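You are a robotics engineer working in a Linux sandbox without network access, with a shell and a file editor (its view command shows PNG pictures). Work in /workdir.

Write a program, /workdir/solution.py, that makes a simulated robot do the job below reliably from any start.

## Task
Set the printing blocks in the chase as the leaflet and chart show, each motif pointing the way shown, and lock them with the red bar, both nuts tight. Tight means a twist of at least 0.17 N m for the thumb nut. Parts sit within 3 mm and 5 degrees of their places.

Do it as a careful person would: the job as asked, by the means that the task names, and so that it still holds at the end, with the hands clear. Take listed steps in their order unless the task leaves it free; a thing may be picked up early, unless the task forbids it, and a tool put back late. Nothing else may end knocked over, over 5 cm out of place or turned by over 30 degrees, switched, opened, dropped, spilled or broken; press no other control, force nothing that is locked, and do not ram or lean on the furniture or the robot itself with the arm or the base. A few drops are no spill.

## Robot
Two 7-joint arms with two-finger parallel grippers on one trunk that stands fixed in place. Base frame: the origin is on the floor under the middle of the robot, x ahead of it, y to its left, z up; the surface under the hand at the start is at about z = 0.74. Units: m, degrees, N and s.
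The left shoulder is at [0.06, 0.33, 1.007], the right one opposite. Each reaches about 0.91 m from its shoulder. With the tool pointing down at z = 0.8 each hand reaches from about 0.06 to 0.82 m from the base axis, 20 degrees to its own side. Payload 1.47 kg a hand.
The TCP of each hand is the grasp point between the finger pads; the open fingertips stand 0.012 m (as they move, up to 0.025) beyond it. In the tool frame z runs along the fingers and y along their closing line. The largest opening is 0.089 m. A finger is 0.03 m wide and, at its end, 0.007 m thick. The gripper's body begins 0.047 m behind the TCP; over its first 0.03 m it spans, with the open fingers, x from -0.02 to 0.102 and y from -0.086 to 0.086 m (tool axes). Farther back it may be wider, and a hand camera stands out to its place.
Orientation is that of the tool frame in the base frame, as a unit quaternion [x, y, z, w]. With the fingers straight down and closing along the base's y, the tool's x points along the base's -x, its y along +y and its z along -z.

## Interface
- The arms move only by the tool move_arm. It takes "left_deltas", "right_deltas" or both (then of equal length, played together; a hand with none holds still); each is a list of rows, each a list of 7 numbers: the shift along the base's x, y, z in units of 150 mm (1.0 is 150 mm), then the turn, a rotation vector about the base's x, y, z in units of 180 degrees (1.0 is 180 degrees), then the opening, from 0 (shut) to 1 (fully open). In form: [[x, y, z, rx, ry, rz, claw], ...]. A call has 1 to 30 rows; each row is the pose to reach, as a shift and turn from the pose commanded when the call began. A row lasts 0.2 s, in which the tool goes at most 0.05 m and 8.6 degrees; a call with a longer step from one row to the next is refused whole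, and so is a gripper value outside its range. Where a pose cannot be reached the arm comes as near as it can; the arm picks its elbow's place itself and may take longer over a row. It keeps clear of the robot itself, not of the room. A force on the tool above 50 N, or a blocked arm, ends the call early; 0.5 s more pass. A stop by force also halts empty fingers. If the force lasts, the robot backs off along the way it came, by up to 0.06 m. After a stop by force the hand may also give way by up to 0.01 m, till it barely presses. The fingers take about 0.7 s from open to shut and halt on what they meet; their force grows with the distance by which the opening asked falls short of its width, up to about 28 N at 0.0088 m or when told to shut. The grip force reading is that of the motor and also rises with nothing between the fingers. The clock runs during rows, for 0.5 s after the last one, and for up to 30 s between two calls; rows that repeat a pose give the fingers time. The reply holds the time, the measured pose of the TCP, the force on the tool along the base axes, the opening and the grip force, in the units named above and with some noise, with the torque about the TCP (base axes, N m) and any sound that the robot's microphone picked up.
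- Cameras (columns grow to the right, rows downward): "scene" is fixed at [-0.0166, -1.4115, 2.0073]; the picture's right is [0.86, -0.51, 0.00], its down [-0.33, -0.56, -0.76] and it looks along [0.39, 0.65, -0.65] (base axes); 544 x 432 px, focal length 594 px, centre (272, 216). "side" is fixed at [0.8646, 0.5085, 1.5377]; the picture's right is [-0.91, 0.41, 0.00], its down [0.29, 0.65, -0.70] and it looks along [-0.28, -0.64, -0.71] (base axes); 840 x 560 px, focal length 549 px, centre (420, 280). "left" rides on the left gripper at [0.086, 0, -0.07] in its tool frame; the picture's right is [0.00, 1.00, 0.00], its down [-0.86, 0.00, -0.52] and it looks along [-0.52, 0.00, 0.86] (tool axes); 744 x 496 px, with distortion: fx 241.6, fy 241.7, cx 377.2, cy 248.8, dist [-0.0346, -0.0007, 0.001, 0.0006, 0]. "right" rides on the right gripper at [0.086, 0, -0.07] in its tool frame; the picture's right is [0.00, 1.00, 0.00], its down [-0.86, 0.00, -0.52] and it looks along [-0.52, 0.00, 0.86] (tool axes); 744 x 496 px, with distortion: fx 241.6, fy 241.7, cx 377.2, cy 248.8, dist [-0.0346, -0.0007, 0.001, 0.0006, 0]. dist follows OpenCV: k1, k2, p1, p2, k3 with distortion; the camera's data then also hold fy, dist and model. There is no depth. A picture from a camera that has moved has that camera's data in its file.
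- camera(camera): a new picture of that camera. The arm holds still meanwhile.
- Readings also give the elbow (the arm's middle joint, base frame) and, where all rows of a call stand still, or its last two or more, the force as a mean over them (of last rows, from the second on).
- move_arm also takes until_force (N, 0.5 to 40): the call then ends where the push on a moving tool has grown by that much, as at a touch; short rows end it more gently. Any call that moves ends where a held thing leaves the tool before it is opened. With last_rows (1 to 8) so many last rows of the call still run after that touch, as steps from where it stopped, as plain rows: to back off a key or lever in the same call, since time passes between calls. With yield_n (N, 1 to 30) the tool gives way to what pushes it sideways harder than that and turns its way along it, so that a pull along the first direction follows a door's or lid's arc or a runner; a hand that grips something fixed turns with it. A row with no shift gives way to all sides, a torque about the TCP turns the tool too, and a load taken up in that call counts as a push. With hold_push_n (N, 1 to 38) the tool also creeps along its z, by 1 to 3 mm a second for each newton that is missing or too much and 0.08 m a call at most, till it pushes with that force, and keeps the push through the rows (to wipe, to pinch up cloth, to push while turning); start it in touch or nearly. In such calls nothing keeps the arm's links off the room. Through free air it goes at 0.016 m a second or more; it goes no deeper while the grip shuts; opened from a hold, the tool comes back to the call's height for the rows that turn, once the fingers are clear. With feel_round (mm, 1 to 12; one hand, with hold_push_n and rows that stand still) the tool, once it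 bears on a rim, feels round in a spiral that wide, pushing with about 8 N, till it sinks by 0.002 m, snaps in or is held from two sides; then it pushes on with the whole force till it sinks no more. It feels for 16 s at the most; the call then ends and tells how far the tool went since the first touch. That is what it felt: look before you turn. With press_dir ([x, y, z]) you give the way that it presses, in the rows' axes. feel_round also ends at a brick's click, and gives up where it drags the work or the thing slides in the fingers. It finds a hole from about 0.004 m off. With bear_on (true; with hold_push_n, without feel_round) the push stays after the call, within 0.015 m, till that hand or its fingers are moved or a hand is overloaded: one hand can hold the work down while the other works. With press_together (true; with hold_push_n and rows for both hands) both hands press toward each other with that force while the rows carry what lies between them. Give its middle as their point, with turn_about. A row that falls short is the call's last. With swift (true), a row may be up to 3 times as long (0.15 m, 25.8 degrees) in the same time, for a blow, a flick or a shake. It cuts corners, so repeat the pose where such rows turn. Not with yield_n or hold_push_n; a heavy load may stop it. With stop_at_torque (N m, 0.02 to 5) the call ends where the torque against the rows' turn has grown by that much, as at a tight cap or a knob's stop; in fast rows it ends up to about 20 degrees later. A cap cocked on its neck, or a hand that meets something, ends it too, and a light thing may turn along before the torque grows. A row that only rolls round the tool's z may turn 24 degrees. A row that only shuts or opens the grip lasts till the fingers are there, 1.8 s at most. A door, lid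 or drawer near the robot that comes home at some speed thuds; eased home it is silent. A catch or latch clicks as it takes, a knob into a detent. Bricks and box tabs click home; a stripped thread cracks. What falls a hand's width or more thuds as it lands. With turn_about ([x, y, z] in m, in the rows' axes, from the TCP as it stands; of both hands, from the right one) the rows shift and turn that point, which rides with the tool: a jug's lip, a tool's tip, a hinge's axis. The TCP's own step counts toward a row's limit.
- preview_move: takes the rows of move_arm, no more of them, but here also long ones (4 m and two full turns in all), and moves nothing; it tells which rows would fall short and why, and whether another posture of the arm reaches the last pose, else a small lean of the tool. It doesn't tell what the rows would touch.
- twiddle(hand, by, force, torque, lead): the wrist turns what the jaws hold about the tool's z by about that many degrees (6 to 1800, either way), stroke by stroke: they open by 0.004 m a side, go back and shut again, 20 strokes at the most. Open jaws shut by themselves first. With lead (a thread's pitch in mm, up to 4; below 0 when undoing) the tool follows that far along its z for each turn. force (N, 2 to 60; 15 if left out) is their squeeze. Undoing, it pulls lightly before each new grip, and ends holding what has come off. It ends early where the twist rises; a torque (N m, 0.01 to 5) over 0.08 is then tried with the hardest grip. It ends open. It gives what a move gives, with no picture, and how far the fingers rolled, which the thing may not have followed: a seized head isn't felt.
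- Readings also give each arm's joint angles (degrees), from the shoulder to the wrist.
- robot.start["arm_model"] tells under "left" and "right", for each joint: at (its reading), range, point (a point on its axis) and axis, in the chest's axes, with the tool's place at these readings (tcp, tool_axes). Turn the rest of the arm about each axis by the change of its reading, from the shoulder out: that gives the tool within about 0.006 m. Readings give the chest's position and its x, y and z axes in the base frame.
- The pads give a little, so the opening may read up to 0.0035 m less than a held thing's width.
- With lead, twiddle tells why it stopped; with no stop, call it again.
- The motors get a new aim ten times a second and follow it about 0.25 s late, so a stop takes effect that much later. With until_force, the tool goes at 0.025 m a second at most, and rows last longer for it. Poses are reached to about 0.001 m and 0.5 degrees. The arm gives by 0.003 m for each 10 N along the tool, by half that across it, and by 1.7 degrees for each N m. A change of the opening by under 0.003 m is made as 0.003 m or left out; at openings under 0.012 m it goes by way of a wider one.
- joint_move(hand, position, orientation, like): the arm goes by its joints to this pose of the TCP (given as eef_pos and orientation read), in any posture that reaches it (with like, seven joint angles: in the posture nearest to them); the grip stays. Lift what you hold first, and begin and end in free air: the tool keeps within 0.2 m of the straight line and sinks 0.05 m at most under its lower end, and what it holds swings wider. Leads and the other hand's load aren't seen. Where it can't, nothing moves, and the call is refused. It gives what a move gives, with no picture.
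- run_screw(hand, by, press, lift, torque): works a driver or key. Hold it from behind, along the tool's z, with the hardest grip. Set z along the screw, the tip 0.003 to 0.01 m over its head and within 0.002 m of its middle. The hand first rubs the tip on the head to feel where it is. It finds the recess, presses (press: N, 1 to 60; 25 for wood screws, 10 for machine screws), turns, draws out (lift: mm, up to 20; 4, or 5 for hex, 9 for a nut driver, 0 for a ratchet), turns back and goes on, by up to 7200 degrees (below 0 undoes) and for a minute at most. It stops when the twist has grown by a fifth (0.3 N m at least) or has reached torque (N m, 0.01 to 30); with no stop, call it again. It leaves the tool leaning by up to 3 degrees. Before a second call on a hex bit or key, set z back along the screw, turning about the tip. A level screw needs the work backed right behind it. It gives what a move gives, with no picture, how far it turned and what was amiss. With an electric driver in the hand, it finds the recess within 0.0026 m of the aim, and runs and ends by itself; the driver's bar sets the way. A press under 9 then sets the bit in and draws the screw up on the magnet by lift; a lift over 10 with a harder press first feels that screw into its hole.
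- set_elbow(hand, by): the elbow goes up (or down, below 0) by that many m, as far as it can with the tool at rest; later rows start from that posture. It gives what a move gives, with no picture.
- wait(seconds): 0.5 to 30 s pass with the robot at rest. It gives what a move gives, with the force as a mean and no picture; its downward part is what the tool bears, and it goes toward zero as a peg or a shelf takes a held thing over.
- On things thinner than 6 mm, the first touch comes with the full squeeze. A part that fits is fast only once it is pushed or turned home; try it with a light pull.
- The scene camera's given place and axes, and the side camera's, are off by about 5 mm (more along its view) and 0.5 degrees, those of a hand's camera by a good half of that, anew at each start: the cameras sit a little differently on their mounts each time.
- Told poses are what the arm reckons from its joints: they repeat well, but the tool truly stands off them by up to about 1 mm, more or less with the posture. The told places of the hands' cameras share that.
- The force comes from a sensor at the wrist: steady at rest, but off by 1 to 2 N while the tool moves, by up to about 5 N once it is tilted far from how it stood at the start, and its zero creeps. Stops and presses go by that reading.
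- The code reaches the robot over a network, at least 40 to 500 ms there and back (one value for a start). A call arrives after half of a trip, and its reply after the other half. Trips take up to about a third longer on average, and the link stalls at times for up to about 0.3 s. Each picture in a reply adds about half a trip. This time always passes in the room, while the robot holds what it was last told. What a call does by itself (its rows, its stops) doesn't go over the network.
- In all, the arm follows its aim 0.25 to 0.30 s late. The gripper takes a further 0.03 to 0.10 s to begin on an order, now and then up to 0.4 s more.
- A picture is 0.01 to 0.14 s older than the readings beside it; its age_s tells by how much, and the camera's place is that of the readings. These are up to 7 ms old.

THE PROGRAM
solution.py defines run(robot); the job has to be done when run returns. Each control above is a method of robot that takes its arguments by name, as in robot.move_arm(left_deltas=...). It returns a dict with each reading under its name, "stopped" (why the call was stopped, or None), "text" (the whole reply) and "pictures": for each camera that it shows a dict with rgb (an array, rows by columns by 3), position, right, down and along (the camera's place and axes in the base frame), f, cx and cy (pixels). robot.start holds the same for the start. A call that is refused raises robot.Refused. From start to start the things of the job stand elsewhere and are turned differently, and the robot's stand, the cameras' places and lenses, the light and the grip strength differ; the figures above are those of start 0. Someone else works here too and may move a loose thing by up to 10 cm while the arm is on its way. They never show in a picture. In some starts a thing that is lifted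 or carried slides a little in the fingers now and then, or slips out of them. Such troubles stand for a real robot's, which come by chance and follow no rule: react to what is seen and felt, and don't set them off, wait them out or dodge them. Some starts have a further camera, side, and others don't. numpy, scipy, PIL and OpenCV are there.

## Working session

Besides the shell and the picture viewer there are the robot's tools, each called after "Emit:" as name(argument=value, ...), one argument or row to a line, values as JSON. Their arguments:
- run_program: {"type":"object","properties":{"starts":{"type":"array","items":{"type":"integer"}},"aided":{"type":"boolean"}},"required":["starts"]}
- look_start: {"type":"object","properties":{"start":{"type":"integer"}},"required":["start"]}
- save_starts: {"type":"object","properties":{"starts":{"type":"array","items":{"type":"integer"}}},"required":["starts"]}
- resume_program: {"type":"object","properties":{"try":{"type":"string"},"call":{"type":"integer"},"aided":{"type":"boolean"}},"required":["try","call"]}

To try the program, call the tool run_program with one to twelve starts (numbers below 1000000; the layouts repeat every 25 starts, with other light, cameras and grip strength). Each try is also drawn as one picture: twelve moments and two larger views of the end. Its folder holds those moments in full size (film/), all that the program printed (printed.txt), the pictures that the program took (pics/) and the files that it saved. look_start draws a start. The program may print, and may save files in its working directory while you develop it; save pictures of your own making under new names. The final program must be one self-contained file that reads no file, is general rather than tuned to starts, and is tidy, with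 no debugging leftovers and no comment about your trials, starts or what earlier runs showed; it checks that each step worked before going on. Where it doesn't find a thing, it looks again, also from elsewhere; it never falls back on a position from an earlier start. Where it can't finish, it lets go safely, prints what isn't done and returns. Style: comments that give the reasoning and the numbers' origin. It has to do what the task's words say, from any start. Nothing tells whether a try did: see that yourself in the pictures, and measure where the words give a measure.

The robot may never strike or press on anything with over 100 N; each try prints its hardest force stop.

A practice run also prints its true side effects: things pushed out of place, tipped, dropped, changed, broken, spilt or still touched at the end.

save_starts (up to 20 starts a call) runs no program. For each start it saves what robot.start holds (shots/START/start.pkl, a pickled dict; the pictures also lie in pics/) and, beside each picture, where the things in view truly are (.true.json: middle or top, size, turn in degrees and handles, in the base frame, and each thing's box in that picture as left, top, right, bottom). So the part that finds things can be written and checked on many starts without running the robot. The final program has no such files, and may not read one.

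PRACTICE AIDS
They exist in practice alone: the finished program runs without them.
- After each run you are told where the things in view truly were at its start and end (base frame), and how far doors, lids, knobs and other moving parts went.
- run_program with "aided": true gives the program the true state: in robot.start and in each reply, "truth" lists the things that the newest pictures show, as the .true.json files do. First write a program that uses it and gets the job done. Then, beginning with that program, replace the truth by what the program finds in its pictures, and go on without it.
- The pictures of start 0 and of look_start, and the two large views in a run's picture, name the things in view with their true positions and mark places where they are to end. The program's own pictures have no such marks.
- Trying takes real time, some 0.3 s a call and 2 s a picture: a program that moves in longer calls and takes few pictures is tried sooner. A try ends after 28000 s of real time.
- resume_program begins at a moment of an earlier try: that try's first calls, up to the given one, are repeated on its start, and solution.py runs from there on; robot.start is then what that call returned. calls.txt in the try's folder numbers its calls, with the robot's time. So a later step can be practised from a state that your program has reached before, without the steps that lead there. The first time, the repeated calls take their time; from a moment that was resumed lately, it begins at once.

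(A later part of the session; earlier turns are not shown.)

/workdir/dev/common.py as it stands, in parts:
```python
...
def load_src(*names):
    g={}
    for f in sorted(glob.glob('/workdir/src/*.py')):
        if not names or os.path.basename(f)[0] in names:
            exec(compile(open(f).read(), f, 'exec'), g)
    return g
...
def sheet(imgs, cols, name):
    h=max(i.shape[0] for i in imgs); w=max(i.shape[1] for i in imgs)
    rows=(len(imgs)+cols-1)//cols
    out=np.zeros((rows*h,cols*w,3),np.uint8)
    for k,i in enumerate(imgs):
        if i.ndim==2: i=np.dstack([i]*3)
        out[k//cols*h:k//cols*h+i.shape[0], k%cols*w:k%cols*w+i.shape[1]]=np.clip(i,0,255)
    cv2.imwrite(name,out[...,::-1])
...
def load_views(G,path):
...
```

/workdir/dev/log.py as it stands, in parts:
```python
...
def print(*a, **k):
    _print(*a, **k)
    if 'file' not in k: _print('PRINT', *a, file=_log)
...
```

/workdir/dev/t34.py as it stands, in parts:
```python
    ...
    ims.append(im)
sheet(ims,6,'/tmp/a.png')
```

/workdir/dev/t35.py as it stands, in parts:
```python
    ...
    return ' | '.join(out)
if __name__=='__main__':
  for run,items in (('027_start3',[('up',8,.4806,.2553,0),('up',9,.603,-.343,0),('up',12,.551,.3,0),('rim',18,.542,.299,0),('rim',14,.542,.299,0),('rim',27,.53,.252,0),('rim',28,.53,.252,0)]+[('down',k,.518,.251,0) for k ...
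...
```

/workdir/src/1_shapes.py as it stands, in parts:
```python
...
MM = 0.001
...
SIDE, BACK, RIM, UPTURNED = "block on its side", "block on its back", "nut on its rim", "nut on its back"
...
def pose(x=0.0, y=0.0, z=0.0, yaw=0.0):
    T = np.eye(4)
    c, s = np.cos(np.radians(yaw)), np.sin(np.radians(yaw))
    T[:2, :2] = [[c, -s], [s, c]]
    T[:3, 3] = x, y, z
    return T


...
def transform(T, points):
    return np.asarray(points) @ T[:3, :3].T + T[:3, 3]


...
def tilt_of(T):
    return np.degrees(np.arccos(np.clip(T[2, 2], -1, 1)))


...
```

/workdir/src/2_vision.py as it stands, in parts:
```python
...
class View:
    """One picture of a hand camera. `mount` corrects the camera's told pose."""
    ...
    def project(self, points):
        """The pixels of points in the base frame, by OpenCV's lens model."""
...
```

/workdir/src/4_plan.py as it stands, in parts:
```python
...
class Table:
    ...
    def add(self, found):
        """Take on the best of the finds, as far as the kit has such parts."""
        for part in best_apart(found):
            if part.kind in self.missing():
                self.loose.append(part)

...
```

Emit:
run_program(
  starts=[100,102,105,106,108,111,113,117,120,123],
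  aided=true,
)

```text
start 100: the program ran to its end; ended at 1767 s after 976 calls; force stops 0; side effects: none; picture: runs/028_start100/film.png
truly, at the start (base frame, m): flower block middle [0.801, 0.067, 0.752], turned 141.0 degrees; leaf block middle [0.695, 0.07, 0.752], turned -88.0 degrees; tulip block middle [0.54, -0.382, 0.752], turned 26.0 degrees; half spacer middle [0.757, 0.133, 0.748], turned -173.0 degrees; tulip block middle [0.549, 0.082, 0.752], turned 53.0 degrees; flower block middle [0.718, -0.624, 0.752], turned 138.0 degrees; leaf block middle [0.534, -0.013, 0.752], turned -51.0 degrees; flower block middle [0.524, -0.535, 0.752], turned 142.0 degrees; leaf block middle [0.376, -0.312, 0.752], turned -8.0 degrees; tulip block middle [0.473, 0.055, 0.752], turned 4.0 degrees; half spacer middle [0.782, -0.38, 0.748], turned 142.0 degrees; tulip block middle [0.399, -0.207, 0.752], turned -20.0 degrees; flower block middle [0.615, -0.644, 0.752], turned 139.0 degrees; leaf block middle [0.604, 0.195, 0.752], turned -147.0 degrees; locking bar middle [0.783, -0.167, 0.751], turned -93.0 degrees; thumb nut middle [0.556, 0.288, 0.746], turned -93.0 degrees
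truly, at the end (base frame, m): flower block middle [0.62, -0.293, 0.76], turned 90.0 degrees; leaf block middle [0.64, -0.23, 0.76], turned -90.0 degrees; tulip block middle [0.66, -0.293, 0.76], turned 90.0 degrees; half spacer middle [0.69, -0.293, 0.756], turned -90.0 degrees; tulip block middle [0.66, -0.168, 0.76], turned 90.0 degrees; flower block middle [0.68, -0.231, 0.76], turned -180.0 degrees; leaf block middle [0.64, -0.106, 0.76], turned -90.0 degrees; flower block middle [0.68, -0.106, 0.76], turned -180.0 degrees; leaf block middle [0.58, -0.169, 0.76], turned 91.0 degrees; tulip block middle [0.6, -0.106, 0.76], turned -90.0 degrees; half spacer middle [0.69, -0.169, 0.756], turned -90.0 degrees; tulip block middle [0.6, -0.23, 0.76], turned -90.0 degrees; flower block middle [0.62, -0.168, 0.76], turned -180.0 degrees; leaf block middle [0.58, -0.293, 0.76], turned 90.0 degrees; locking bar middle [0.543, -0.2, 0.759], turned -90.0 degrees; thumb nut middle [0.522, -0.115, 0.764], turned 68.0 degrees
the right nut: the nut on its rim isn't where it was
the right nut: the arm fell short
the right nut: the arm fell short
the right nut: the arm fell short
Done.

start 102: the program ran to its end; ended at 1433 s after 734 calls; force stops 0; side effects: none; picture: runs/028_start102/film.png
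truly, at the start (base frame, m): flower block middle [0.654, 0.375, 0.752], turned -59.0 degrees; leaf block middle [0.677, 0.303, 0.752], turned 91.0 degrees; tulip block middle [0.351, -0.135, 0.752], turned 68.0 degrees; half spacer middle [0.396, 0.216, 0.748], turned 0.0 degrees; tulip block middle [0.452, 0.478, 0.752], turned -92.0 degrees; flower block middle [0.363, 0.1, 0.752], turned 156.0 degrees; leaf block middle [0.472, 0.239, 0.752], turned 87.0 degrees; flower block middle [0.56, -0.263, 0.752], turned -148.0 degrees; leaf block middle [0.782, -0.059, 0.752], turned -148.0 degrees; tulip block middle [0.554, 0.412, 0.752], turned -23.0 degrees; half spacer middle [0.714, -0.134, 0.748], turned 87.0 degrees; tulip block middle [0.586, -0.111, 0.752], turned -124.0 degrees; flower block middle [0.785, -0.302, 0.752], turned -12.0 degrees; leaf block middle [0.784, 0.419, 0.752], turned 97.0 degrees; locking bar middle [0.794, 0.1, 0.751], turned -90.0 degrees; thumb nut middle [0.585, 0.292, 0.746], turned 15.0 degrees
truly, at the end (base frame, m): flower block middle [0.68, 0.193, 0.76], turned -90.0 degrees; leaf block middle [0.64, 0.193, 0.76], turned -90.0 degrees; tulip block middle [0.66, 0.008, 0.76], turned 90.0 degrees; half spacer middle [0.69, 0.131, 0.756], turned -90.0 degrees; tulip block middle [0.6, 0.193, 0.76], turned -90.0 degrees; flower block middle [0.62, 0.131, 0.76], turned -180.0 degrees; leaf block middle [0.58, 0.131, 0.76], turned 90.0 degrees; flower block middle [0.68, 0.07, 0.76], turned -180.0 degrees; leaf block middle [0.64, 0.07, 0.76], turned -90.0 degrees; tulip block middle [0.66, 0.131, 0.76], turned 90.0 degrees; half spacer middle [0.69, 0.008, 0.756], turned 90.0 degrees; tulip block middle [0.6, 0.069, 0.76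], turned -90.0 degrees; flower block middle [0.62, 0.007, 0.76], turned 0.0 degrees; leaf block middle [0.58, 0.007, 0.76], turned 90.0 degrees; locking bar middle [0.542, 0.1, 0.759], turned -90.0 degrees; thumb nut middle [0.522, 0.185, 0.764], turned -37.0 degrees
Done.

start 105: the program ran to its end; ended at 1377 s after 693 calls; force stops 0; side effects: none; picture: runs/028_start105/film.png
truly, at the start (base frame, m): flower block middle [0.615, 0.255, 0.752], turned 27.0 degrees; leaf block middle [0.421, 0.428, 0.752], turned -9.0 degrees; tulip block middle [0.667, -0.224, 0.752], turned 103.0 degrees; half spacer middle [0.807, 0.211, 0.748], turned 77.0 degrees; tulip block middle [0.57, 0.166, 0.752], turned 131.0 degrees; flower block middle [0.81, -0.395, 0.752], turned 112.0 degrees; leaf block middle [0.677, 0.171, 0.752], turned -164.0 degrees; flower block middle [0.556, -0.487, 0.752], turned 96.0 degrees; leaf block middle [0.806, -0.299, 0.752], turned 76.0 degrees; tulip block middle [0.74, 0.311, 0.752], turned 134.0 degrees; half spacer middle [0.618, -0.376, 0.748], turned 102.0 degrees; tulip block middle [0.582, -0.304, 0.752], turned -35.0 degrees; flower block middle [0.33, -0.248, 0.752], turned 78.0 degrees; leaf block middle [0.717, 0.433, 0.752], turned 160.0 degrees; locking bar middle [0.781, 0.016, 0.751], turned -80.0 degrees; thumb nut middle [0.747, 0.182, 0.746], turned 101.0 degrees
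truly, at the end (base frame, m): flower block middle [0.68, 0.093, 0.76], turned 0.0 degrees; leaf block middle [0.64, 0.093, 0.76], turned -90.0 degrees; tulip block middle [0.66, -0.093, 0.76], turned 90.0 degrees; half spacer middle [0.69, -0.093, 0.756], turned 90.0 degrees; tulip block middle [0.6, 0.093, 0.76], turned -90.0 degrees; flower block middle [0.62, -0.093, 0.76], turned 90.0 degrees; leaf block middle [0.64, -0.031, 0.76], turned -90.0 degrees; flower block middle [0.68, -0.031, 0.76], turned 90.0 degrees; leaf block middle [0.58, -0.093, 0.76], turned 90.0 degrees; tulip block middle [0.66, 0.031, 0.76], turned 90.0 degrees; half spacer middle [0.69, 0.031, 0.756], turned -90.0 degrees; tulip block middle [0.6, -0.031, 0.76], turned -90.0 degrees; flower block middle [0.62, 0.031, 0.76], turned 180.0 degrees; leaf block middle [0.58, 0.031, 0.76], turned 90.0 degrees; locking bar middle [0.542, 0.0, 0.759], turned -90.0 degrees; thumb nut middle [0.522, 0.085, 0.764], turned 116.0 degrees
Done.

start 106: the program ran to its end; ended at 2084 s after 1110 calls; force stops 0; side effects: none; picture: runs/028_start106/film.png
truly, at the start (base frame, m): flower block middle [0.484, -0.093, 0.752], turned 179.0 degrees; leaf block middle [0.794, 0.179, 0.752], turned 101.0 degrees; tulip block middle [0.51, -0.489, 0.752], turned -133.0 degrees; half spacer middle [0.503, 0.05, 0.748], turned -54.0 degrees; tulip block middle [0.657, 0.407, 0.752], turned -111.0 degrees; flower block middle [0.465, -0.299, 0.752], turned 20.0 degrees; leaf block middle [0.584, 0.28, 0.752], turned 138.0 degrees; flower block middle [0.631, -0.443, 0.752], turned 138.0 degrees; leaf block middle [0.605, -0.246, 0.752], turned -130.0 degrees; tulip block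 middle [0.581, 0.188, 0.752], turned -123.0 degrees; half spacer middle [0.643, -0.371, 0.748], turned -119.0 degrees; tulip block middle [0.713, -0.506, 0.752], turned -163.0 degrees; flower block middle [0.554, -0.314, 0.752], turned 85.0 degrees; leaf block middle [0.6, 0.115, 0.752], turned 80.0 degrees; locking bar middle [0.854, -0.01, 0.751], turned -90.0 degrees; thumb nut middle [0.415, 0.132, 0.746], turned 89.0 degrees
truly, at the end (base frame, m): flower block middle [0.73, 0.043, 0.76], turned -180.0 degrees; leaf block middle [0.63, -0.143, 0.76], turned 90.0 degrees; tulip block middle [0.65, -0.08, 0.76], turned -90.0 degrees; half spacer middle [0.74, -0.018, 0.756], turned -90.0 degrees; tulip block middle [0.65, 0.043, 0.76], turned -90.0 degrees; flower block middle [0.67, -0.019, 0.76], turned 90.0 degrees; leaf block middle [0.69, 0.043, 0.76], turned -90.0 degrees; flower block middle [0.67, -0.143, 0.76], turned -180.0 degrees; leaf block middle [0.63, -0.018, 0.76], turned 90.0 degrees; tulip block middle [0.71, -0.019, 0.76], turned 90.0 degrees; half spacer middle [0.74, -0.142, 0.756], turned -90.0 degrees; tulip block middle [0.71, -0.143, 0.76], turned 90.0 degrees; flower block middle [0.73, -0.08, 0.76], turned 90.0 degrees; leaf block middle [0.69, -0.08, 0.76], turned -90.0 degrees; locking bar middle [0.592, -0.049, 0.759], turned -90.0 degrees; thumb nut middle [0.572, 0.035, 0.764], turned 112.0 degrees
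the flower of column 2: stopped in row 4 (right hand): the held thing left the tool; the commanded pose is now the measured one
the flower of column 2: the flower isn't where it was
the flower of column 2: stopped in row 16 (right hand): the held thing left the tool; the commanded pose is now the measured one
the left nut: something lies where the part was to be set down
the right nut: stopped in row 5 (right hand): the held thing left the tool; the commanded pose is now the measured one
the right nut: stopped in row 5 (right hand): the held thing left the tool; the commanded pose is now the measured one
the right nut: stopped in row 15 (right hand): the held thing left the tool; the commanded pose is now the measured one
the right nut: stopped in row 4 (right hand): the held thing left the tool; the commanded pose is now the measured one
Done.

start 108: the program ran to its end; ended at 1466 s after 817 calls; force stops 0; side effects: none; picture: runs/028_start108/film.png
truly, at the start (base frame, m): flower block middle [0.647, 0.367, 0.752], turned 137.0 degrees; leaf block middle [0.73, 0.152, 0.752], turned -81.0 degrees; tulip block middle [0.405, -0.07, 0.752], turned -40.0 degrees; half spacer middle [0.58, 0.278, 0.748], turned 79.0 degrees; tulip block middle [0.687, 0.441, 0.752], turned -75.0 degrees; flower block middle [0.692, -0.266, 0.752], turned -35.0 degrees; leaf block middle [0.459, 0.344, 0.752], turned 19.0 degrees; flower block middle [0.819, -0.333, 0.752], turned 27.0 degrees; leaf block middle [0.37, -0.205, 0.752], turned -21.0 degrees; tulip block middle [0.456, 0.078, 0.752], turned -39.0 degrees; half spacer middle [0.532, -0.301, 0.748], turned -25.0 degrees; tulip block middle [0.602, -0.406, 0.752], turned 0.0 degrees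; flower block middle [0.513, -0.176, 0.752], turned -28.0 degrees; leaf block middle [0.774, 0.223, 0.752], turned 44.0 degrees; locking bar middle [0.771, -0.003, 0.751], turned -93.0 degrees; thumb nut middle [0.514, 0.151, 0.746], turned -121.0 degrees
truly, at the end (base frame, m): flower block middle [0.68, 0.093, 0.76], turned 90.0 degrees; leaf block middle [0.64, -0.031, 0.76], turned -90.0 degrees; tulip block middle [0.6, -0.031, 0.76], turned -90.0 degrees; half spacer middle [0.69, 0.031, 0.756], turned -90.0 degrees; tulip block middle [0.6, 0.093, 0.76], turned -90.0 degrees; flower block middle [0.68, -0.03, 0.76], turned 0.0 degrees; leaf block middle [0.64, 0.093, 0.76], turned -90.0 degrees; flower block middle [0.62, -0.092, 0.76], turned 0.0 degrees; leaf block middle [0.58, 0.031, 0.76], turned 90.0 degrees; tulip block middle [0.66, 0.031, 0.76], turned 90.0 degrees; half spacer middle [0.69, -0.092, 0.756], turned 90.0 degrees; tulip block middle [0.66, -0.092, 0.76], turned 90.0 degrees; flower block middle [0.62, 0.031, 0.76], turned 0.0 degrees; leaf block middle [0.58, -0.093, 0.76], turned 90.0 degrees; locking bar middle [0.542, 0.0, 0.759], turned -90.0 degrees; thumb nut middle [0.522, 0.085, 0.764], turned -51.0 degrees
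the spacer of column 2: stopped in row 12 (left hand): the held thing left the tool; the commanded pose is now the measured one
the flower of column 3: stopped in row 14 (right hand): the held thing left the tool; the commanded pose is now the measured one
the left nut: stopped in row 4 (left hand): the held thing left the tool; the commanded pose is now the measured one
Done.

start 111: the program ran to its end; ended at 1697 s after 861 calls; force stops 0; side effects: none; picture: runs/028_start111/film.png
truly, at the start (base frame, m): flower block middle [0.706, 0.155, 0.752], turned 119.0 degrees; leaf block middle [0.798, 0.104, 0.752], turned 35.0 degrees; tulip block middle [0.333, -0.313, 0.752], turned 109.0 degrees; half spacer middle [0.579, 0.163, 0.748], turned 56.0 degrees; tulip block middle [0.559, 0.277, 0.752], turned 49.0 degrees; flower block middle [0.427, -0.232, 0.752], turned 130.0 degrees; leaf block middle [0.679, 0.055, 0.752], turned 157.0 degrees; flower block middle [0.634, -0.487, 0.752], turned 34.0 degrees; leaf block middle [0.708, -0.271, 0.752], turned 69.0 degrees; tulip block middle [0.513, 0.072, 0.752], turned 75.0 degrees; half spacer middle [0.559, -0.275, 0.748], turned 136.0 degrees; tulip block middle [0.782, -0.298, 0.752], turned 152.0 degrees; flower block middle [0.571, -0.366, 0.752], turned 96.0 degrees; leaf block middle [0.757, 0.258, 0.752], turned -15.0 degrees; locking bar middle [0.778, -0.078, 0.751], turned -87.0 degrees; thumb nut middle [0.676, 0.248, 0.746], turned -151.0 degrees
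truly, at the end (base frame, m): flower block middle [0.68, -0.006, 0.76], turned 90.0 degrees; leaf block middle [0.58, -0.193, 0.76], turned 90.0 degrees; tulip block middle [0.6, -0.131, 0.76], turned -90.0 degrees; half spacer middle [0.69, -0.068, 0.756], turned 90.0 degrees; tulip block middle [0.66, -0.069, 0.76], turned 90.0 degrees; flower block middle [0.62, -0.069, 0.76], turned -180.0 degrees; leaf block middle [0.64, -0.131, 0.76], turned -90.0 degrees; flower block middle [0.62, -0.192, 0.76], turned 90.0 degrees; leaf block middle [0.58, -0.068, 0.76], turned 90.0 degrees; tulip block middle [0.6, -0.007, 0.76], turned -90.0 degrees; half spacer middle [0.69, -0.192, 0.755], turned 90.0 degrees; tulip block middle [0.66, -0.192, 0.76], turned 90.0 degrees; flower block middle [0.68, -0.131, 0.76], turned 90.0 degrees; leaf block middle [0.64, -0.006, 0.76], turned -90.0 degrees; locking bar middle [0.543, -0.1, 0.759], turned -90.0 degrees; thumb nut middle [0.522, -0.015, 0.764], turned 115.0 degrees
the spacer of column 4: stopped in row 6 (right hand): the held thing left the tool; the commanded pose is now the measured one
the tulip of column 3: stopped in row 4 (left hand): the held thing left the tool; the commanded pose is now the measured one
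the leaf of column 4: stopped in row 11 (left hand): the held thing left the tool; the commanded pose is now the measured one
Not done: the right nut

start 113: the program ran to its end; ended at 1304 s after 689 calls; force stops 0; side effects: none; picture: runs/028_start113/film.png
truly, at the start (base frame, m): flower block middle [0.704, 0.228, 0.752], turned 95.0 degrees; leaf block middle [0.696, 0.394, 0.752], turned 157.0 degrees; tulip block middle [0.351, -0.103, 0.752], turned -80.0 degrees; half spacer middle [0.818, 0.12, 0.748], turned -5.0 degrees; tulip block middle [0.537, 0.243, 0.752], turned -116.0 degrees; flower block middle [0.518, -0.496, 0.752], turned -144.0 degrees; leaf block middle [0.498, 0.316, 0.752], turned 27.0 degrees; flower block middle [0.725, -0.271, 0.752], turned 154.0 degrees; leaf block middle [0.459, 0.037, 0.752], turned 95.0 degrees; tulip block middle [0.476, 0.149, 0.752], turned -130.0 degrees; half spacer middle [0.715, -0.175, 0.748], turned -4.0 degrees; tulip block middle [0.638, -0.293, 0.752], turned 59.0 degrees; flower block middle [0.396, -0.244, 0.752], turned -174.0 degrees; leaf block middle [0.801, 0.248, 0.752], turned 66.0 degrees; locking bar middle [0.804, -0.027, 0.751], turned -88.0 degrees; thumb nut middle [0.632, 0.325, 0.746], turned -57.0 degrees
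truly, at the end (base frame, m): flower block middle [0.68, 0.093, 0.76], turned 90.0 degrees; leaf block middle [0.64, 0.094, 0.76], turned -90.0 degrees; tulip block middle [0.6, -0.03, 0.76], turned -90.0 degrees; half spacer middle [0.69, -0.093, 0.756], turned -90.0 degrees; tulip block middle [0.6, 0.093, 0.76], turned -90.0 degrees; flower block middle [0.62, -0.092, 0.76], turned -90.0 degrees; leaf block middle [0.58, 0.031, 0.76], turned 90.0 degrees; flower block middle [0.68, -0.03, 0.76], turned -180.0 degrees; leaf block middle [0.64, -0.03, 0.76], turned -90.0 degrees; tulip block middle [0.66, 0.032, 0.76], turned 90.0 degrees; half spacer middle [0.69, 0.032, 0.756], turned 90.0 degrees; tulip block middle [0.66, -0.092, 0.76], turned 90.0 degrees; flower block middle [0.62, 0.032, 0.76], turned -180.0 degrees; leaf block middle [0.58, -0.093, 0.76], turned 90.0 degrees; locking bar middle [0.542, 0.0, 0.759], turned -90.0 degrees; thumb nut middle [0.522, 0.085, 0.764], turned 4.0 degrees
Done.

start 117: the program ran to its end; ended at 1760 s after 1005 calls; force stops 0; side effects: none; picture: runs/028_start117/film.png
truly, at the start (base frame, m): flower block middle [0.601, 0.37, 0.752], turned -102.0 degrees; leaf block middle [0.669, 0.445, 0.752], turned -8.0 degrees; tulip block middle [0.793, -0.22, 0.752], turned -67.0 degrees; half spacer middle [0.526, 0.221, 0.748], turned -61.0 degrees; tulip block middle [0.599, 0.295, 0.752], turned 130.0 degrees; flower block middle [0.465, 0.057, 0.752], turned -145.0 degrees; leaf block middle [0.775, 0.157, 0.752], turned 6.0 degrees; flower block middle [0.706, -0.476, 0.752], turned 87.0 degrees; leaf block middle [0.673, -0.213, 0.752], turned -171.0 degrees; tulip block middle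 [0.449, -0.117, 0.752], turned -29.0 degrees; half spacer middle [0.539, -0.235, 0.748], turned -51.0 degrees; tulip block middle [0.511, -0.305, 0.752], turned -180.0 degrees; flower block middle [0.626, -0.357, 0.752], turned -148.0 degrees; leaf block middle [0.424, 0.173, 0.752], turned -20.0 degrees; locking bar middle [0.768, -0.01, 0.751], turned -82.0 degrees; thumb nut middle [0.774, 0.38, 0.746], turned -103.0 degrees
truly, at the end (base frame, m): flower block middle [0.68, 0.093, 0.76], turned -90.0 degrees; leaf block middle [0.64, 0.093, 0.76], turned -90.0 degrees; tulip block middle [0.66, -0.093, 0.76], turned 90.0 degrees; half spacer middle [0.69, 0.031, 0.756], turned -90.0 degrees; tulip block middle [0.66, 0.031, 0.76], turned 90.0 degrees; flower block middle [0.62, 0.031, 0.76], turned -180.0 degrees; leaf block middle [0.58, -0.093, 0.76], turned 90.0 degrees; flower block middle [0.62, -0.093, 0.76], turned 90.0 degrees; leaf block middle [0.64, -0.031, 0.76], turned -90.0 degrees; tulip block middle [0.6, -0.031, 0.76], turned -90.0 degrees; half spacer middle [0.69, -0.093, 0.756], turned 90.0 degrees; tulip block middle [0.6, 0.093, 0.76], turned -90.0 degrees; flower block middle [0.68, -0.031, 0.76], turned 180.0 degrees; leaf block middle [0.58, 0.031, 0.76], turned 90.0 degrees; locking bar middle [0.542, 0.0, 0.759], turned -90.0 degrees; thumb nut middle [0.522, -0.085, 0.764], turned 8.0 degrees
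the tulip of column 1: stopped in row 10 (right hand): the held thing left the tool; the commanded pose is now the measured one
the tulip of column 3: stopped in row 4 (left hand): the held thing left the tool; the commanded pose is now the measured one
the leaf of column 4: stopped in row 8 (left hand): the held thing left the tool; the commanded pose is now the measured one
the right nut: stopped in row 4 (left hand): the held thing left the tool; the commanded pose is now the measured one
the right nut: stopped in row 9 (left hand): the held thing left the tool; the commanded pose is now the measured one
Done.

start 120: the program ran to its end; ended at 1656 s after 851 calls; force stops 0; side effects: none; picture: runs/028_start120/film.png
truly, at the start (base frame, m): flower block middle [0.761, 0.01, 0.752], turned 179.0 degrees; leaf block middle [0.371, 0.22, 0.752], turned -133.0 degrees; tulip block middle [0.629, -0.45, 0.752], turned 69.0 degrees; half spacer middle [0.466, 0.367, 0.748], turned -2.0 degrees; tulip block middle [0.623, 0.133, 0.752], turned 179.0 degrees; flower block middle [0.423, -0.223, 0.752], turned 103.0 degrees; leaf block middle [0.608, 0.307, 0.752], turned 86.0 degrees; flower block middle [0.565, -0.505, 0.752], turned -177.0 degrees; leaf block middle [0.805, -0.336, 0.752], turned -67.0 degrees; tulip block middle [0.473, -0.15, 0.752], turned -139.0 degrees; half spacer middle [0.496, -0.452, 0.748], turned 77.0 degrees; tulip block middle [0.397, -0.365, 0.752], turned 177.0 degrees; flower block middle [0.693, -0.315, 0.752], turned 19.0 degrees; leaf block middle [0.757, 0.186, 0.752], turned -168.0 degrees; locking bar middle [0.788, -0.148, 0.751], turned -93.0 degrees; thumb nut middle [0.363, 0.01, 0.746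], turned 39.0 degrees
truly, at the end (base frame, m): flower block middle [0.62, -0.193, 0.76], turned 90.0 degrees; leaf block middle [0.64, -0.007, 0.76], turned -90.0 degrees; tulip block middle [0.66, -0.068, 0.76], turned 90.0 degrees; half spacer middle [0.69, -0.069, 0.756], turned -90.0 degrees; tulip block middle [0.6, -0.007, 0.76], turned -90.0 degrees; flower block middle [0.68, -0.006, 0.76], turned 90.0 degrees; leaf block middle [0.58, -0.068, 0.76], turned 90.0 degrees; flower block middle [0.68, -0.13, 0.76], turned -180.0 degrees; leaf block middle [0.58, -0.192, 0.76], turned 90.0 degrees; tulip block middle [0.6, -0.131, 0.76], turned -90.0 degrees; half spacer middle [0.69, -0.193, 0.756], turned -90.0 degrees; tulip block middle [0.66, -0.193, 0.76], turned 90.0 degrees; flower block middle [0.62, -0.068, 0.76], turned 0.0 degrees; leaf block middle [0.64, -0.131, 0.76], turned -90.0 degrees; locking bar middle [0.543, -0.1, 0.759], turned -90.0 degrees; thumb nut middle [0.522, -0.015, 0.764], turned 50.0 degrees
the left nut: the nut on its rim isn't where it was
Done.

start 123: the program ran to its end; ended at 1598 s after 815 calls; force stops 0; side effects: none; picture: runs/028_start123/film.png
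truly, at the start (base frame, m): flower block middle [0.474, 0.119, 0.752], turned 18.0 degrees; leaf block middle [0.466, 0.281, 0.752], turned -28.0 degrees; tulip block middle [0.542, -0.263, 0.752], turned -44.0 degrees; half spacer middle [0.631, 0.148, 0.748], turned -176.0 degrees; tulip block middle [0.437, 0.38, 0.752], turned 56.0 degrees; flower block middle [0.418, -0.154, 0.752], turned -87.0 degrees; leaf block middle [0.557, 0.188, 0.752], turned 114.0 degrees; flower block middle [0.723, -0.429, 0.752], turned -34.0 degrees; leaf block middle [0.459, -0.335, 0.752], turned 120.0 degrees; tulip block middle [0.587, 0.269, 0.752], turned -82.0 degrees; half spacer middle [0.55, -0.516, 0.748], turned 157.0 degrees; tulip block middle [0.622, -0.332, 0.752], turned -58.0 degrees; flower block middle [0.728, -0.339, 0.752], turned 107.0 degrees; leaf block middle [0.418, -0.072, 0.752], turned -17.0 degrees; locking bar middle [0.738, 0.033, 0.751], turned 109.0 degrees; thumb nut middle [0.392, 0.247, 0.746], turned 117.0 degrees
truly, at the end (base frame, m): flower block middle [0.68, -0.006, 0.76], turned 0.0 degrees; leaf block middle [0.64, -0.007, 0.76], turned -90.0 degrees; tulip block middle [0.66, -0.192, 0.76], turned 90.0 degrees; half spacer middle [0.69, -0.193, 0.756], turned -90.0 degrees; tulip block middle [0.66, -0.069, 0.76], turned 90.0 degrees; flower block middle [0.62, -0.069, 0.76], turned 0.0 degrees; leaf block middle [0.58, -0.069, 0.76], turned 90.0 degrees; flower block middle [0.62, -0.193, 0.76], turned 0.0 degrees; leaf block middle [0.58, -0.192, 0.76], turned 90.0 degrees; tulip block middle [0.6, -0.007, 0.76], turned -90.0 degrees; half spacer middle [0.69, -0.068, 0.756], turned -90.0 degrees; tulip block middle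 [0.6, -0.13, 0.76], turned -90.0 degrees; flower block middle [0.68, -0.13, 0.76], turned 90.0 degrees; leaf block middle [0.64, -0.13, 0.76], turned -90.0 degrees; locking bar middle [0.542, -0.1, 0.759], turned -90.0 degrees; thumb nut middle [0.522, -0.015, 0.764], turned -34.0 degrees
the leaf of column 3: the leaf isn't where it was
the left nut: the nut on its rim isn't where it was
Done.
```

```bash
cd /workdir && cat > dev/flips.sh <<'EOF'
#!/bin/sh
for r in /workdir/runs/$1_start$2*; do
echo "== $(basename $r)"
sed -n '/work_on the left nut/,$p' $r/log.txt | grep "EXP look\|PRINT\|next_move" | sed 's/nut on its //g; s/   = next_move direct/ mv/; s/EXP look/L/; s/true tilt //; s/swap False//; s/swap True/S/; s/width 2[45] //; s/; the commanded.*//; s/\.[0-9] / /g; s/\.[0-9])/)/g' | cut -c1-130
done
EOF
chmod +x dev/flips.sh; dev/flips.sh 028 111; dev/flips.sh 028 100 | tail -42
```

```text
== 028_start111
 mv True cost -0 left nut(676 248 739 y-4 t0) lean 0 drop (523 -14 758 y0 t0) 1.1s
L 117 nut -> nut (675 247 739 y-4 t0) 0.92 [0] 
 mv False cost 5 left back(675 247 739 y-4 t0) lean 55 drop (584 250 752 y-0 t80) 3.2s
L 118 back -> nut (676 247 739 y-5 t0) 0.90 [0] S
 mv False cost 3 left rim(590 250 740 y180 t0) lean 35 drop (532 110 745 y150 t55) 0.3s
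L 120 rim -> rim (594 249 740 y-176 t0) 0.66 [90] S
 mv True cost -0 left nut(541 105 740 y150 t0) lean 0 drop (523 -14 758 y120 t0) 1.2s
L 122 nut -> back (548 100 739 y148 t0) 0.92 [180] S
 mv False cost 5 left back(548 100 739 y148 t0) lean 55 drop (584 250 752 y180 t80) 6.2s
L 123 back -> back (548 99 739 y148 t0) 0.59 [180] 
 mv False cost 3 left rim(590 250 740 y180 t0) lean 35 drop (532 110 745 y150 t55) 0.3s
L 125 rim -> rim (590 250 740 y-179 t0) 0.72 [90] 
 mv True cost -0 left nut(541 105 740 y150 t0) lean 0 drop (523 -14 758 y120 t0) 1.2s
L 127 nut -> nut (551 99 739 y149 t0) 0.75 [0] 
 mv False cost 5 left back(551 99 739 y149 t0) lean 55 drop (584 250 752 y180 t80) 6.1s
L 128 back -> nut (551 99 739 y148 t0) 0.91 [0] S
 mv False cost 3 left rim(590 250 740 y180 t0) lean 35 drop (532 110 745 y150 t55) 0.3s
L 130 rim -> rim (593 251 740 y-179 t0) 0.70 [90] S
 mv True cost -0 left nut(541 105 740 y150 t0) lean 0 drop (523 -14 758 y120 t0) 1.2s
L 132 nut -> back (548 104 739 y149 t0) 0.84 [144] S
 mv False cost 5 left back(548 104 739 y149 t0) lean 55 drop (584 250 752 y180 t80) 6.1s
L 133 back -> back (548 104 739 y148 t0) 0.74 [144] 
 mv False cost 3 left rim(590 250 740 y180 t0) lean 35 drop (532 110 745 y150 t55) 0.3s
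L 135 rim -> rim (590 248 740 y-179 t0) 0.69 [90] 
 mv True cost -0 left nut(541 105 740 y150 t0) lean 0 drop (523 -14 758 y120 t0) 1.2s
L 137 nut -> nut (549 100 739 y149 t0) 0.93 [0] 
 mv True cost -0 left nut(549 100 739 y149 t0) lean 0 drop (523 -14 758 y120 t0) 1.2s
L 138 nut -> nut (549 100 739 y148 t0) 0.93 [0] 
 mv True cost 2 right nut(780 -463 739 y-0 t0) lean 12 drop (523 -184 758 y0 t0) 1.0s
L 142 nut -> nut (780 -464 739 y-1 t0) 0.75 [] 
 mv False cost 5 right back(780 -464 739 y-1 t0) lean 55 drop (584 -325 752 y-0 t80) 2.2s
L 143 back -> nut (780 -464 739 y-1 t0) 0.83 [] S
 mv False cost 3 right rim(590 -325 740 y180 t0) lean 35 drop (604 -325 745 y180 t55) 0.4s
L 145 rim -> rim (594 -325 740 y-176 t1) 0.62 [] S
 mv True cost 0 right nut(615 -325 740 y180 t0) lean 0 drop (523 -184 758 y-179 t0) 1.1s
L 147 nut -> back (626 -324 739 y177 t0) 0.74 [] S
 mv False cost 5 right back(626 -324 739 y177 t0) lean 55 drop (584 -325 752 y180 t80) 4.0s
L 148 back -> nut (626 -324 739 y176 t0) 0.80 [] 
 mv False cost 3 right rim(590 -325 740 y180 t0) lean 35 drop (604 -325 745 y180 t55) 0.4s
L 150 rim -> rim (591 -324 739 y-179 t0) 0.61 [] S
 mv True cost 0 right nut(615 -325 740 y180 t0) lean 0 drop (523 -184 758 y-179 t0) 1.0s
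L 152 nut -> nut (620 -324 739 y179 t0) 0.93 [] S
 mv False cost 5 right back(620 -324 739 y179 t0) lean 55 drop (584 -325 752 y180 t80) 3.9s
L 153 back -> nut (621 -324 739 y179 t0) 0.91 [] S
 mv False cost 3 right rim(590 -325 740 y180 t0) lean 35 drop (604 -325 745 y180 t55) 0.4s
L 155 rim -> rim (595 -325 740 y-179 t0) 0.66 [] S
 mv True cost 0 right nut(615 -325 740 y180 t0) lean 0 drop (523 -184 758 y-179 t0) 1.0s
L 157 nut -> back (625 -326 739 y178 t0) 0.68 [] S
 mv False cost 5 right back(625 -326 739 y178 t0) lean 55 drop (584 -325 752 y180 t80) 3.6s
L 158 back -> nut (625 -326 739 y178 t0) 0.83 [] 
 mv True cost 0 right nut(625 -326 739 y178 t0) lean 0 drop (523 -184 758 y-179 t0) 1.0s
L 159 nut -> back (625 -326 739 y176 t0) 0.74 [] 
 mv False cost 5 right back(625 -326 739 y176 t0) lean 55 drop (584 -325 752 y180 t80) 3.7s
L 160 back -> nut (624 -326 739 y176 t0) 0.86 [] 
 mv True cost 0 right nut(624 -326 739 y176 t0) lean 0 drop (523 -184 758 y-179 t0) 1.0s
L 161 nut -> back (624 -325 739 y177 t0) 0.74 [] 
 mv False cost 5 right back(624 -325 739 y177 t0) lean 55 drop (584 -325 752 y180 t80) 3.6s
L 162 back -> nut (625 -326 739 y176 t0) 0.85 [] 
 mv True cost 0 right nut(625 -326 739 y176 t0) lean 0 drop (523 -184 758 y-179 t0) 1.0s
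L 163 nut -> back (624 -325 739 y177 t0) 0.75 [] 
 mv False cost 5 right back(624 -325 739 y177 t0) lean 55 drop (584 -325 752 y180 t80) 3.7s
L 164 back -> nut (625 -326 739 y176 t0) 0.87 [] 
 mv True cost 0 right nut(625 -326 739 y176 t0) lean 0 drop (523 -184 758 y-179 t0) 1.0s
L 165 nut -> back (624 -325 739 y176 t0) 0.72 [] 
 mv False cost 5 right back(624 -325 739 y176 t0) lean 55 drop (584 -325 752 y180 t80) 3.8s
L 166 back -> nut (624 -326 739 y176 t0) 0.87 [] 
 mv True cost 0 right nut(624 -326 739 y176 t0) lean 0 drop (523 -184 758 y-179 t0) 1.0s
L 167 nut -> back (624 -326 738 y177 t0) 0.74 [] 
 mv False cost 5 right back(624 -326 738 y177 t0) lean 55 drop (584 -325 752 y180 t80) 3.8s
L 168 back -> nut (625 -326 738 y176 t0) 0.86 [] 
 mv True cost 0 right nut(625 -326 738 y176 t0) lean 0 drop (523 -184 758 y-179 t0) 1.0s
L 169 nut -> back (624 -326 738 y176 t0) 0.73 [] 
 mv False cost 5 right back(624 -326 738 y176 t0) lean 55 drop (584 -325 752 y180 t80) 3.8s
L 170 back -> nut (625 -326 738 y176 t0) 0.85 [] 
 mv True cost 0 right nut(625 -326 738 y176 t0) lean 0 drop (523 -184 758 y-179 t0) 1.0s
L 171 nut -> back (624 -326 738 y176 t0) 0.74 [] 
 mv False cost 5 right back(624 -326 738 y176 t0) lean 55 drop (584 -325 752 y180 t80) 3.8s
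L 172 back -> nut (625 -326 738 y175 t0) 0.86 [] 
 mv True cost 0 right nut(625 -326 738 y175 t0) lean 0 drop (523 -184 758 y-179 t0) 1.0s
L 173 nut -> back (624 -326 738 y175 t0) 0.72 [] 
 mv False cost 5 right back(624 -326 738 y175 t0) lean 55 drop (584 -325 752 y180 t80) 3.9s
L 174 back -> nut (625 -326 738 y174 t0) 0.86 [] 
 mv True cost 0 right nut(625 -326 738 y174 t0) lean 0 drop (523 -184 758 y-179 t0) 1.0s
L 175 nut -> back (624 -326 738 y174 t0) 0.73 [] 
 mv False cost 5 right back(624 -326 738 y174 t0) lean 55 drop (584 -325 752 y180 t80) 4.0s
L 176 back -> nut (625 -326 738 y173 t0) 0.84 [] 
 mv True cost 0 right nut(625 -326 738 y173 t0) lean 0 drop (523 -184 758 y-179 t0) 1.0s
L 177 nut -> back (624 -325 738 y173 t0) 0.72 [] 
PRINT Not done: the right nut
 mv True cost 1 right nut(691 -531 739 y-0 t0) lean 0 drop (523 -284 758 y0 t0) 0.8s
L 92 nut -> nut (690 -531 739 y-0 t0) 0.91 [] 
 mv False cost 5 right back(690 -531 739 y-0 t0) lean 55 drop (409 -325 752 y64 t80) 3.7s
L 93 back -> nut (690 -531 739 y-1 t0) 0.91 [] S
 mv False cost 4 left rim(415 -325 740 y180 t0) lean 25 drop (435 -317 749 y-60 t55) 0.4s
PRINT the right nut: the rim isn't where it was
PRINT the right nut: the arm fell short
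PRINT the right nut: the arm fell short
PRINT the right nut: the arm fell short
 mv False cost 2 right rim(419 -329 742 y-4 t10) lean 5 drop (435 -307 750 y60 t55) 0.1s
L 161 rim -> rim (422 -327 742 y5 t10) 0.54 [] S
 mv True cost 0 right nut(430 -316 740 y60 t0) lean 0 drop (523 -284 758 y60 t0) 0.8s
L 163 nut -> nut (427 -321 739 y59 t0) 0.94 [] S
 mv False cost 6 left back(427 -321 739 y59 t0) lean 55 drop (559 250 752 y95 t80) 5.0s
L 164 back -> nut (428 -322 739 y59 t0) 0.93 [] S
 mv False cost 3 left rim(565 250 740 y180 t0) lean 35 drop (532 60 745 y150 t55) 0.4s
L 166 rim -> rim (568 256 740 y-176 t0) 0.53 [] S
 mv False cost 3 left rim(568 256 740 y-176 t0) lean 35 drop (532 60 745 y150 t55) 0.4s
L 167 rim -> rim (567 256 740 y178 t1) 0.58 [] S
 mv True cost 0 right nut(541 55 740 y150 t0) lean 0 drop (523 -284 758 y120 t0) 0.8s
L 169 nut -> back (548 50 739 y143 t0) 0.98 [] S
 mv False cost 5 right back(548 50 739 y143 t0) lean 55 drop (409 -325 752 y91 t80) 7.2s
L 170 back -> back (548 50 739 y138 t0) 0.93 [] 
 mv False cost 4 left rim(415 -325 740 y180 t0) lean 35 drop (404 -150 745 y180 t55) 0.6s
L 172 rim -> rim (413 -326 740 y178 t0) 0.64 [] 
 mv True cost 0 right nut(415 -150 740 y180 t0) lean 0 drop (523 -284 758 y-180 t0) 0.8s
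L 174 nut -> nut (422 -152 739 y179 t0) 0.93 [] 
 mv False cost 6 left back(422 -152 739 y179 t0) lean 55 drop (559 250 752 y-95 t80) 7.0s
L 175 back -> nut (423 -153 739 y178 t0) 0.93 [] S
 mv False cost 3 left rim(565 250 740 y180 t0) lean 35 drop (532 60 745 y150 t55) 0.4s
L 177 rim -> rim (567 248 740 y179 t0) 0.62 [] S
 mv True cost 0 right nut(541 55 740 y150 t0) lean 0 drop (523 -284 758 y120 t0) 0.7s
L 179 nut -> back (544 52 739 y144 t0) 0.93 [] S
 mv False cost 5 right back(544 52 739 y144 t0) lean 55 drop (409 -325 752 y91 t80) 6.7s
L 180 back -> back (543 52 739 y138 t0) 0.99 [] 
 mv False cost 4 left rim(415 -325 740 y180 t0) lean 35 drop (404 -150 745 y180 t55) 0.6s
L 182 rim -> rim (414 -326 740 y178 t1) 0.62 [] 
 mv True cost 0 right nut(415 -150 740 y180 t0) lean 0 drop (523 -284 758 y-180 t0) 0.8s
L 184 nut -> nut (423 -151 739 y179 t0) 0.93 [] 
 mv True cost 0 right nut(423 -151 739 y179 t0) lean 0 drop (523 -284 758 y-180 t0) 0.8s
L 185 nut -> nut (423 -151 739 y178 t0) 0.94 [] 
PRINT Done.
```

```bash
cd /workdir && python - <<'EOF'
import re,glob,numpy as np
sc={'nut':[],'nut on its back':[]}; bad=[]; n=0
for f in sorted(glob.glob('runs/028_start*/log.txt')):
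    last=None
    for l in open(f):
        m=re.match(r'\s+fit nut on its back \[(\d+)\] pre [\d.]+ score ([\d.]+)',l)
        if m: last=(int(m[1]),float(m[2]))
        m=re.match(r'EXP look (\d+) (.*) -> (.*?) \(.*true tilt \[(.*)\]',l)
        if m:
            if m[3] in sc and last and last[0]==int(m[1]): sc[m[3]].append(last[1])
            if m[4]:
                n+=1
                if round(int(m[4])/90)!=['nut','nut on its rim','nut on its back'].index(m[3]): bad.append((f,l))
for k,v in sc.items(): print(k,len(v),np.round(np.percentile(v,[0,5,50,95,100]),2))
print(n,bad)
EOF
```

```text
nut 138 [0.23 0.26 0.33 0.43 0.5 ]
nut on its back 98 [0.51 0.59 0.77 0.97 1.  ]
159 [('runs/028_start108/log.txt', 'EXP look 109 nut on its back -> nut (599.9 324.4 739.7 y173.5 t0.0) 0.79 true tilt [180] swap False\n'), ('runs/028_start108/log.txt', 'EXP look 111 nut on its back -> nut (601.1 325.4 739.5 y167.4 t0.0) 0.83 true tilt [180] swap False\n')]
```

```bash
cd /workdir && cat > dev/t36.py <<'EOF'
from common import *
import re
G=load_src(); globals().update({k:v for k,v in G.items() if k[0]!='_'})
items=[]
for f in sorted(glob.glob('/workdir/runs/028_start*/log.txt')):
    run=f.split('/')[-2]; V=load_views(G,run); last=None; rows=[]
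    for l in open(f):
        m=re.match(r'\s+fit nut on its back \[(\d+)\] pre [\d.]+ score ([\d.]+)',l)
        if m: last=(int(m[1]),float(m[2]))
        m=re.match(r'EXP look (\d+) (.*) -> (.*?) \((\S+) (\S+) (\S+) y(\S+) .*true tilt \[(.*)\]',l)
        if m:
            k=int(m[1]); v=V[k]; T=pose(*(np.array(m.group(4,5,6),float)*MM),float(m[7]))
            lean=180-tilt_of(v.tool)
            v.rgb=v.rgb.astype(np.uint8)
            items.append(dict(run=run[9:],k=k,was=m[2],now=m[3],T=T,true=m[8],lean=lean,score=last[1] if last and last[0]==k else None,
               pic=dict(rgb=v.rgb,right=v.told[:3,0],down=v.told[:3,1],along=v.told[:3,2],position=v.told[:3,3],f=v.focal[0],fy=v.focal[1],cx=v.centre[0],cy=v.centre[1],dist=v.dist),tool=v.tool,opening=v.opening,mount=v.mount,table=v.table_colour))
    del V
os.makedirs('/workdir/dev/nuts',exist_ok=True)
for i,x in enumerate(items):
    cv2.imwrite('/workdir/dev/nuts/%s_%d.png'%(x['run'],x['k']),x['pic'].pop('rgb')[...,::-1])
pickle.dump(items,open('/workdir/dev/nuts.pkl','wb')); print(len(items))
EOF
cat > dev/t37.py <<'EOF'
from common import *
G=load_src(); globals().update({k:v for k,v in G.items() if k[0]!='_'})
items=pickle.load(open('/workdir/dev/nuts.pkl','rb'))
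def view_of(x):
    return View(dict(x['pic'],rgb=cv2.imread('/workdir/dev/nuts/%s_%d.png'%(x['run'],x['k']))[...,::-1]),x['tool'],x['opening'],x['mount'],x['table'])
def crop(x,label,r=28,z=3):
    v=view_of(x); u=np.round(v.project(transform(x['T'],[(0,0,.008)]))[0]).astype(int)
    im=np.pad(v.rgb,((r,r),(r,r),(0,0)))[u[1]:u[1]+2*r,u[0]:u[0]+2*r]
    im=np.clip(cv2.resize(im,None,fx=z,fy=z,interpolation=cv2.INTER_CUBIC),0,255).astype(np.uint8)
    cv2.putText(im,'%s#%d %s'%(x['run'],x['k'],label),(2,12),0,.42,(255,255,255),1); return im
if __name__=='__main__':
    ims=[]
    def pick(cond,sign):
        c=sorted([x for x in items if x['score'] is not None and cond(x)],key=lambda x:sign*x['score']); seen=set(); out=[]
        for x in c:
            if (x['run'],x['true']=='') not in seen: seen.add((x['run'],x['true']=='')); out.append(x)
        print(len(c),[x['score'] for x in c[:12]])
        return [crop(x,'%.2f L%.0f %s'%(x['score'],x['lean'],x['true'])) for x in out[:8]]
    ims+=pick(lambda x:x['lean']<40 and x['now']=='nut',-1)
    ims+=pick(lambda x:x['lean']<40 and x['now']==UPTURNED,1)
    ims+=pick(lambda x:x['lean']>40 and x['now']=='nut',-1)
    ims+=pick(lambda x:x['lean']>40 and x['now']==UPTURNED,1)
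    sheet(ims,8,'/tmp/a.png')
EOF
cd dev && python t36.py && python t37.py
```

```text
335
82 [0.46, 0.46, 0.45, 0.43, 0.43, 0.42, 0.41, 0.4, 0.39, 0.39, 0.39, 0.35]
55 [0.57, 0.63, 0.65, 0.68, 0.72, 0.72, 0.72, 0.73, 0.73, 0.74, 0.74, 0.74]
56 [0.5, 0.46, 0.46, 0.4, 0.38, 0.37, 0.36, 0.36, 0.35, 0.35, 0.35, 0.35]
43 [0.51, 0.51, 0.52, 0.52, 0.59, 0.59, 0.59, 0.6, 0.62, 0.63, 0.63, 0.65]
```

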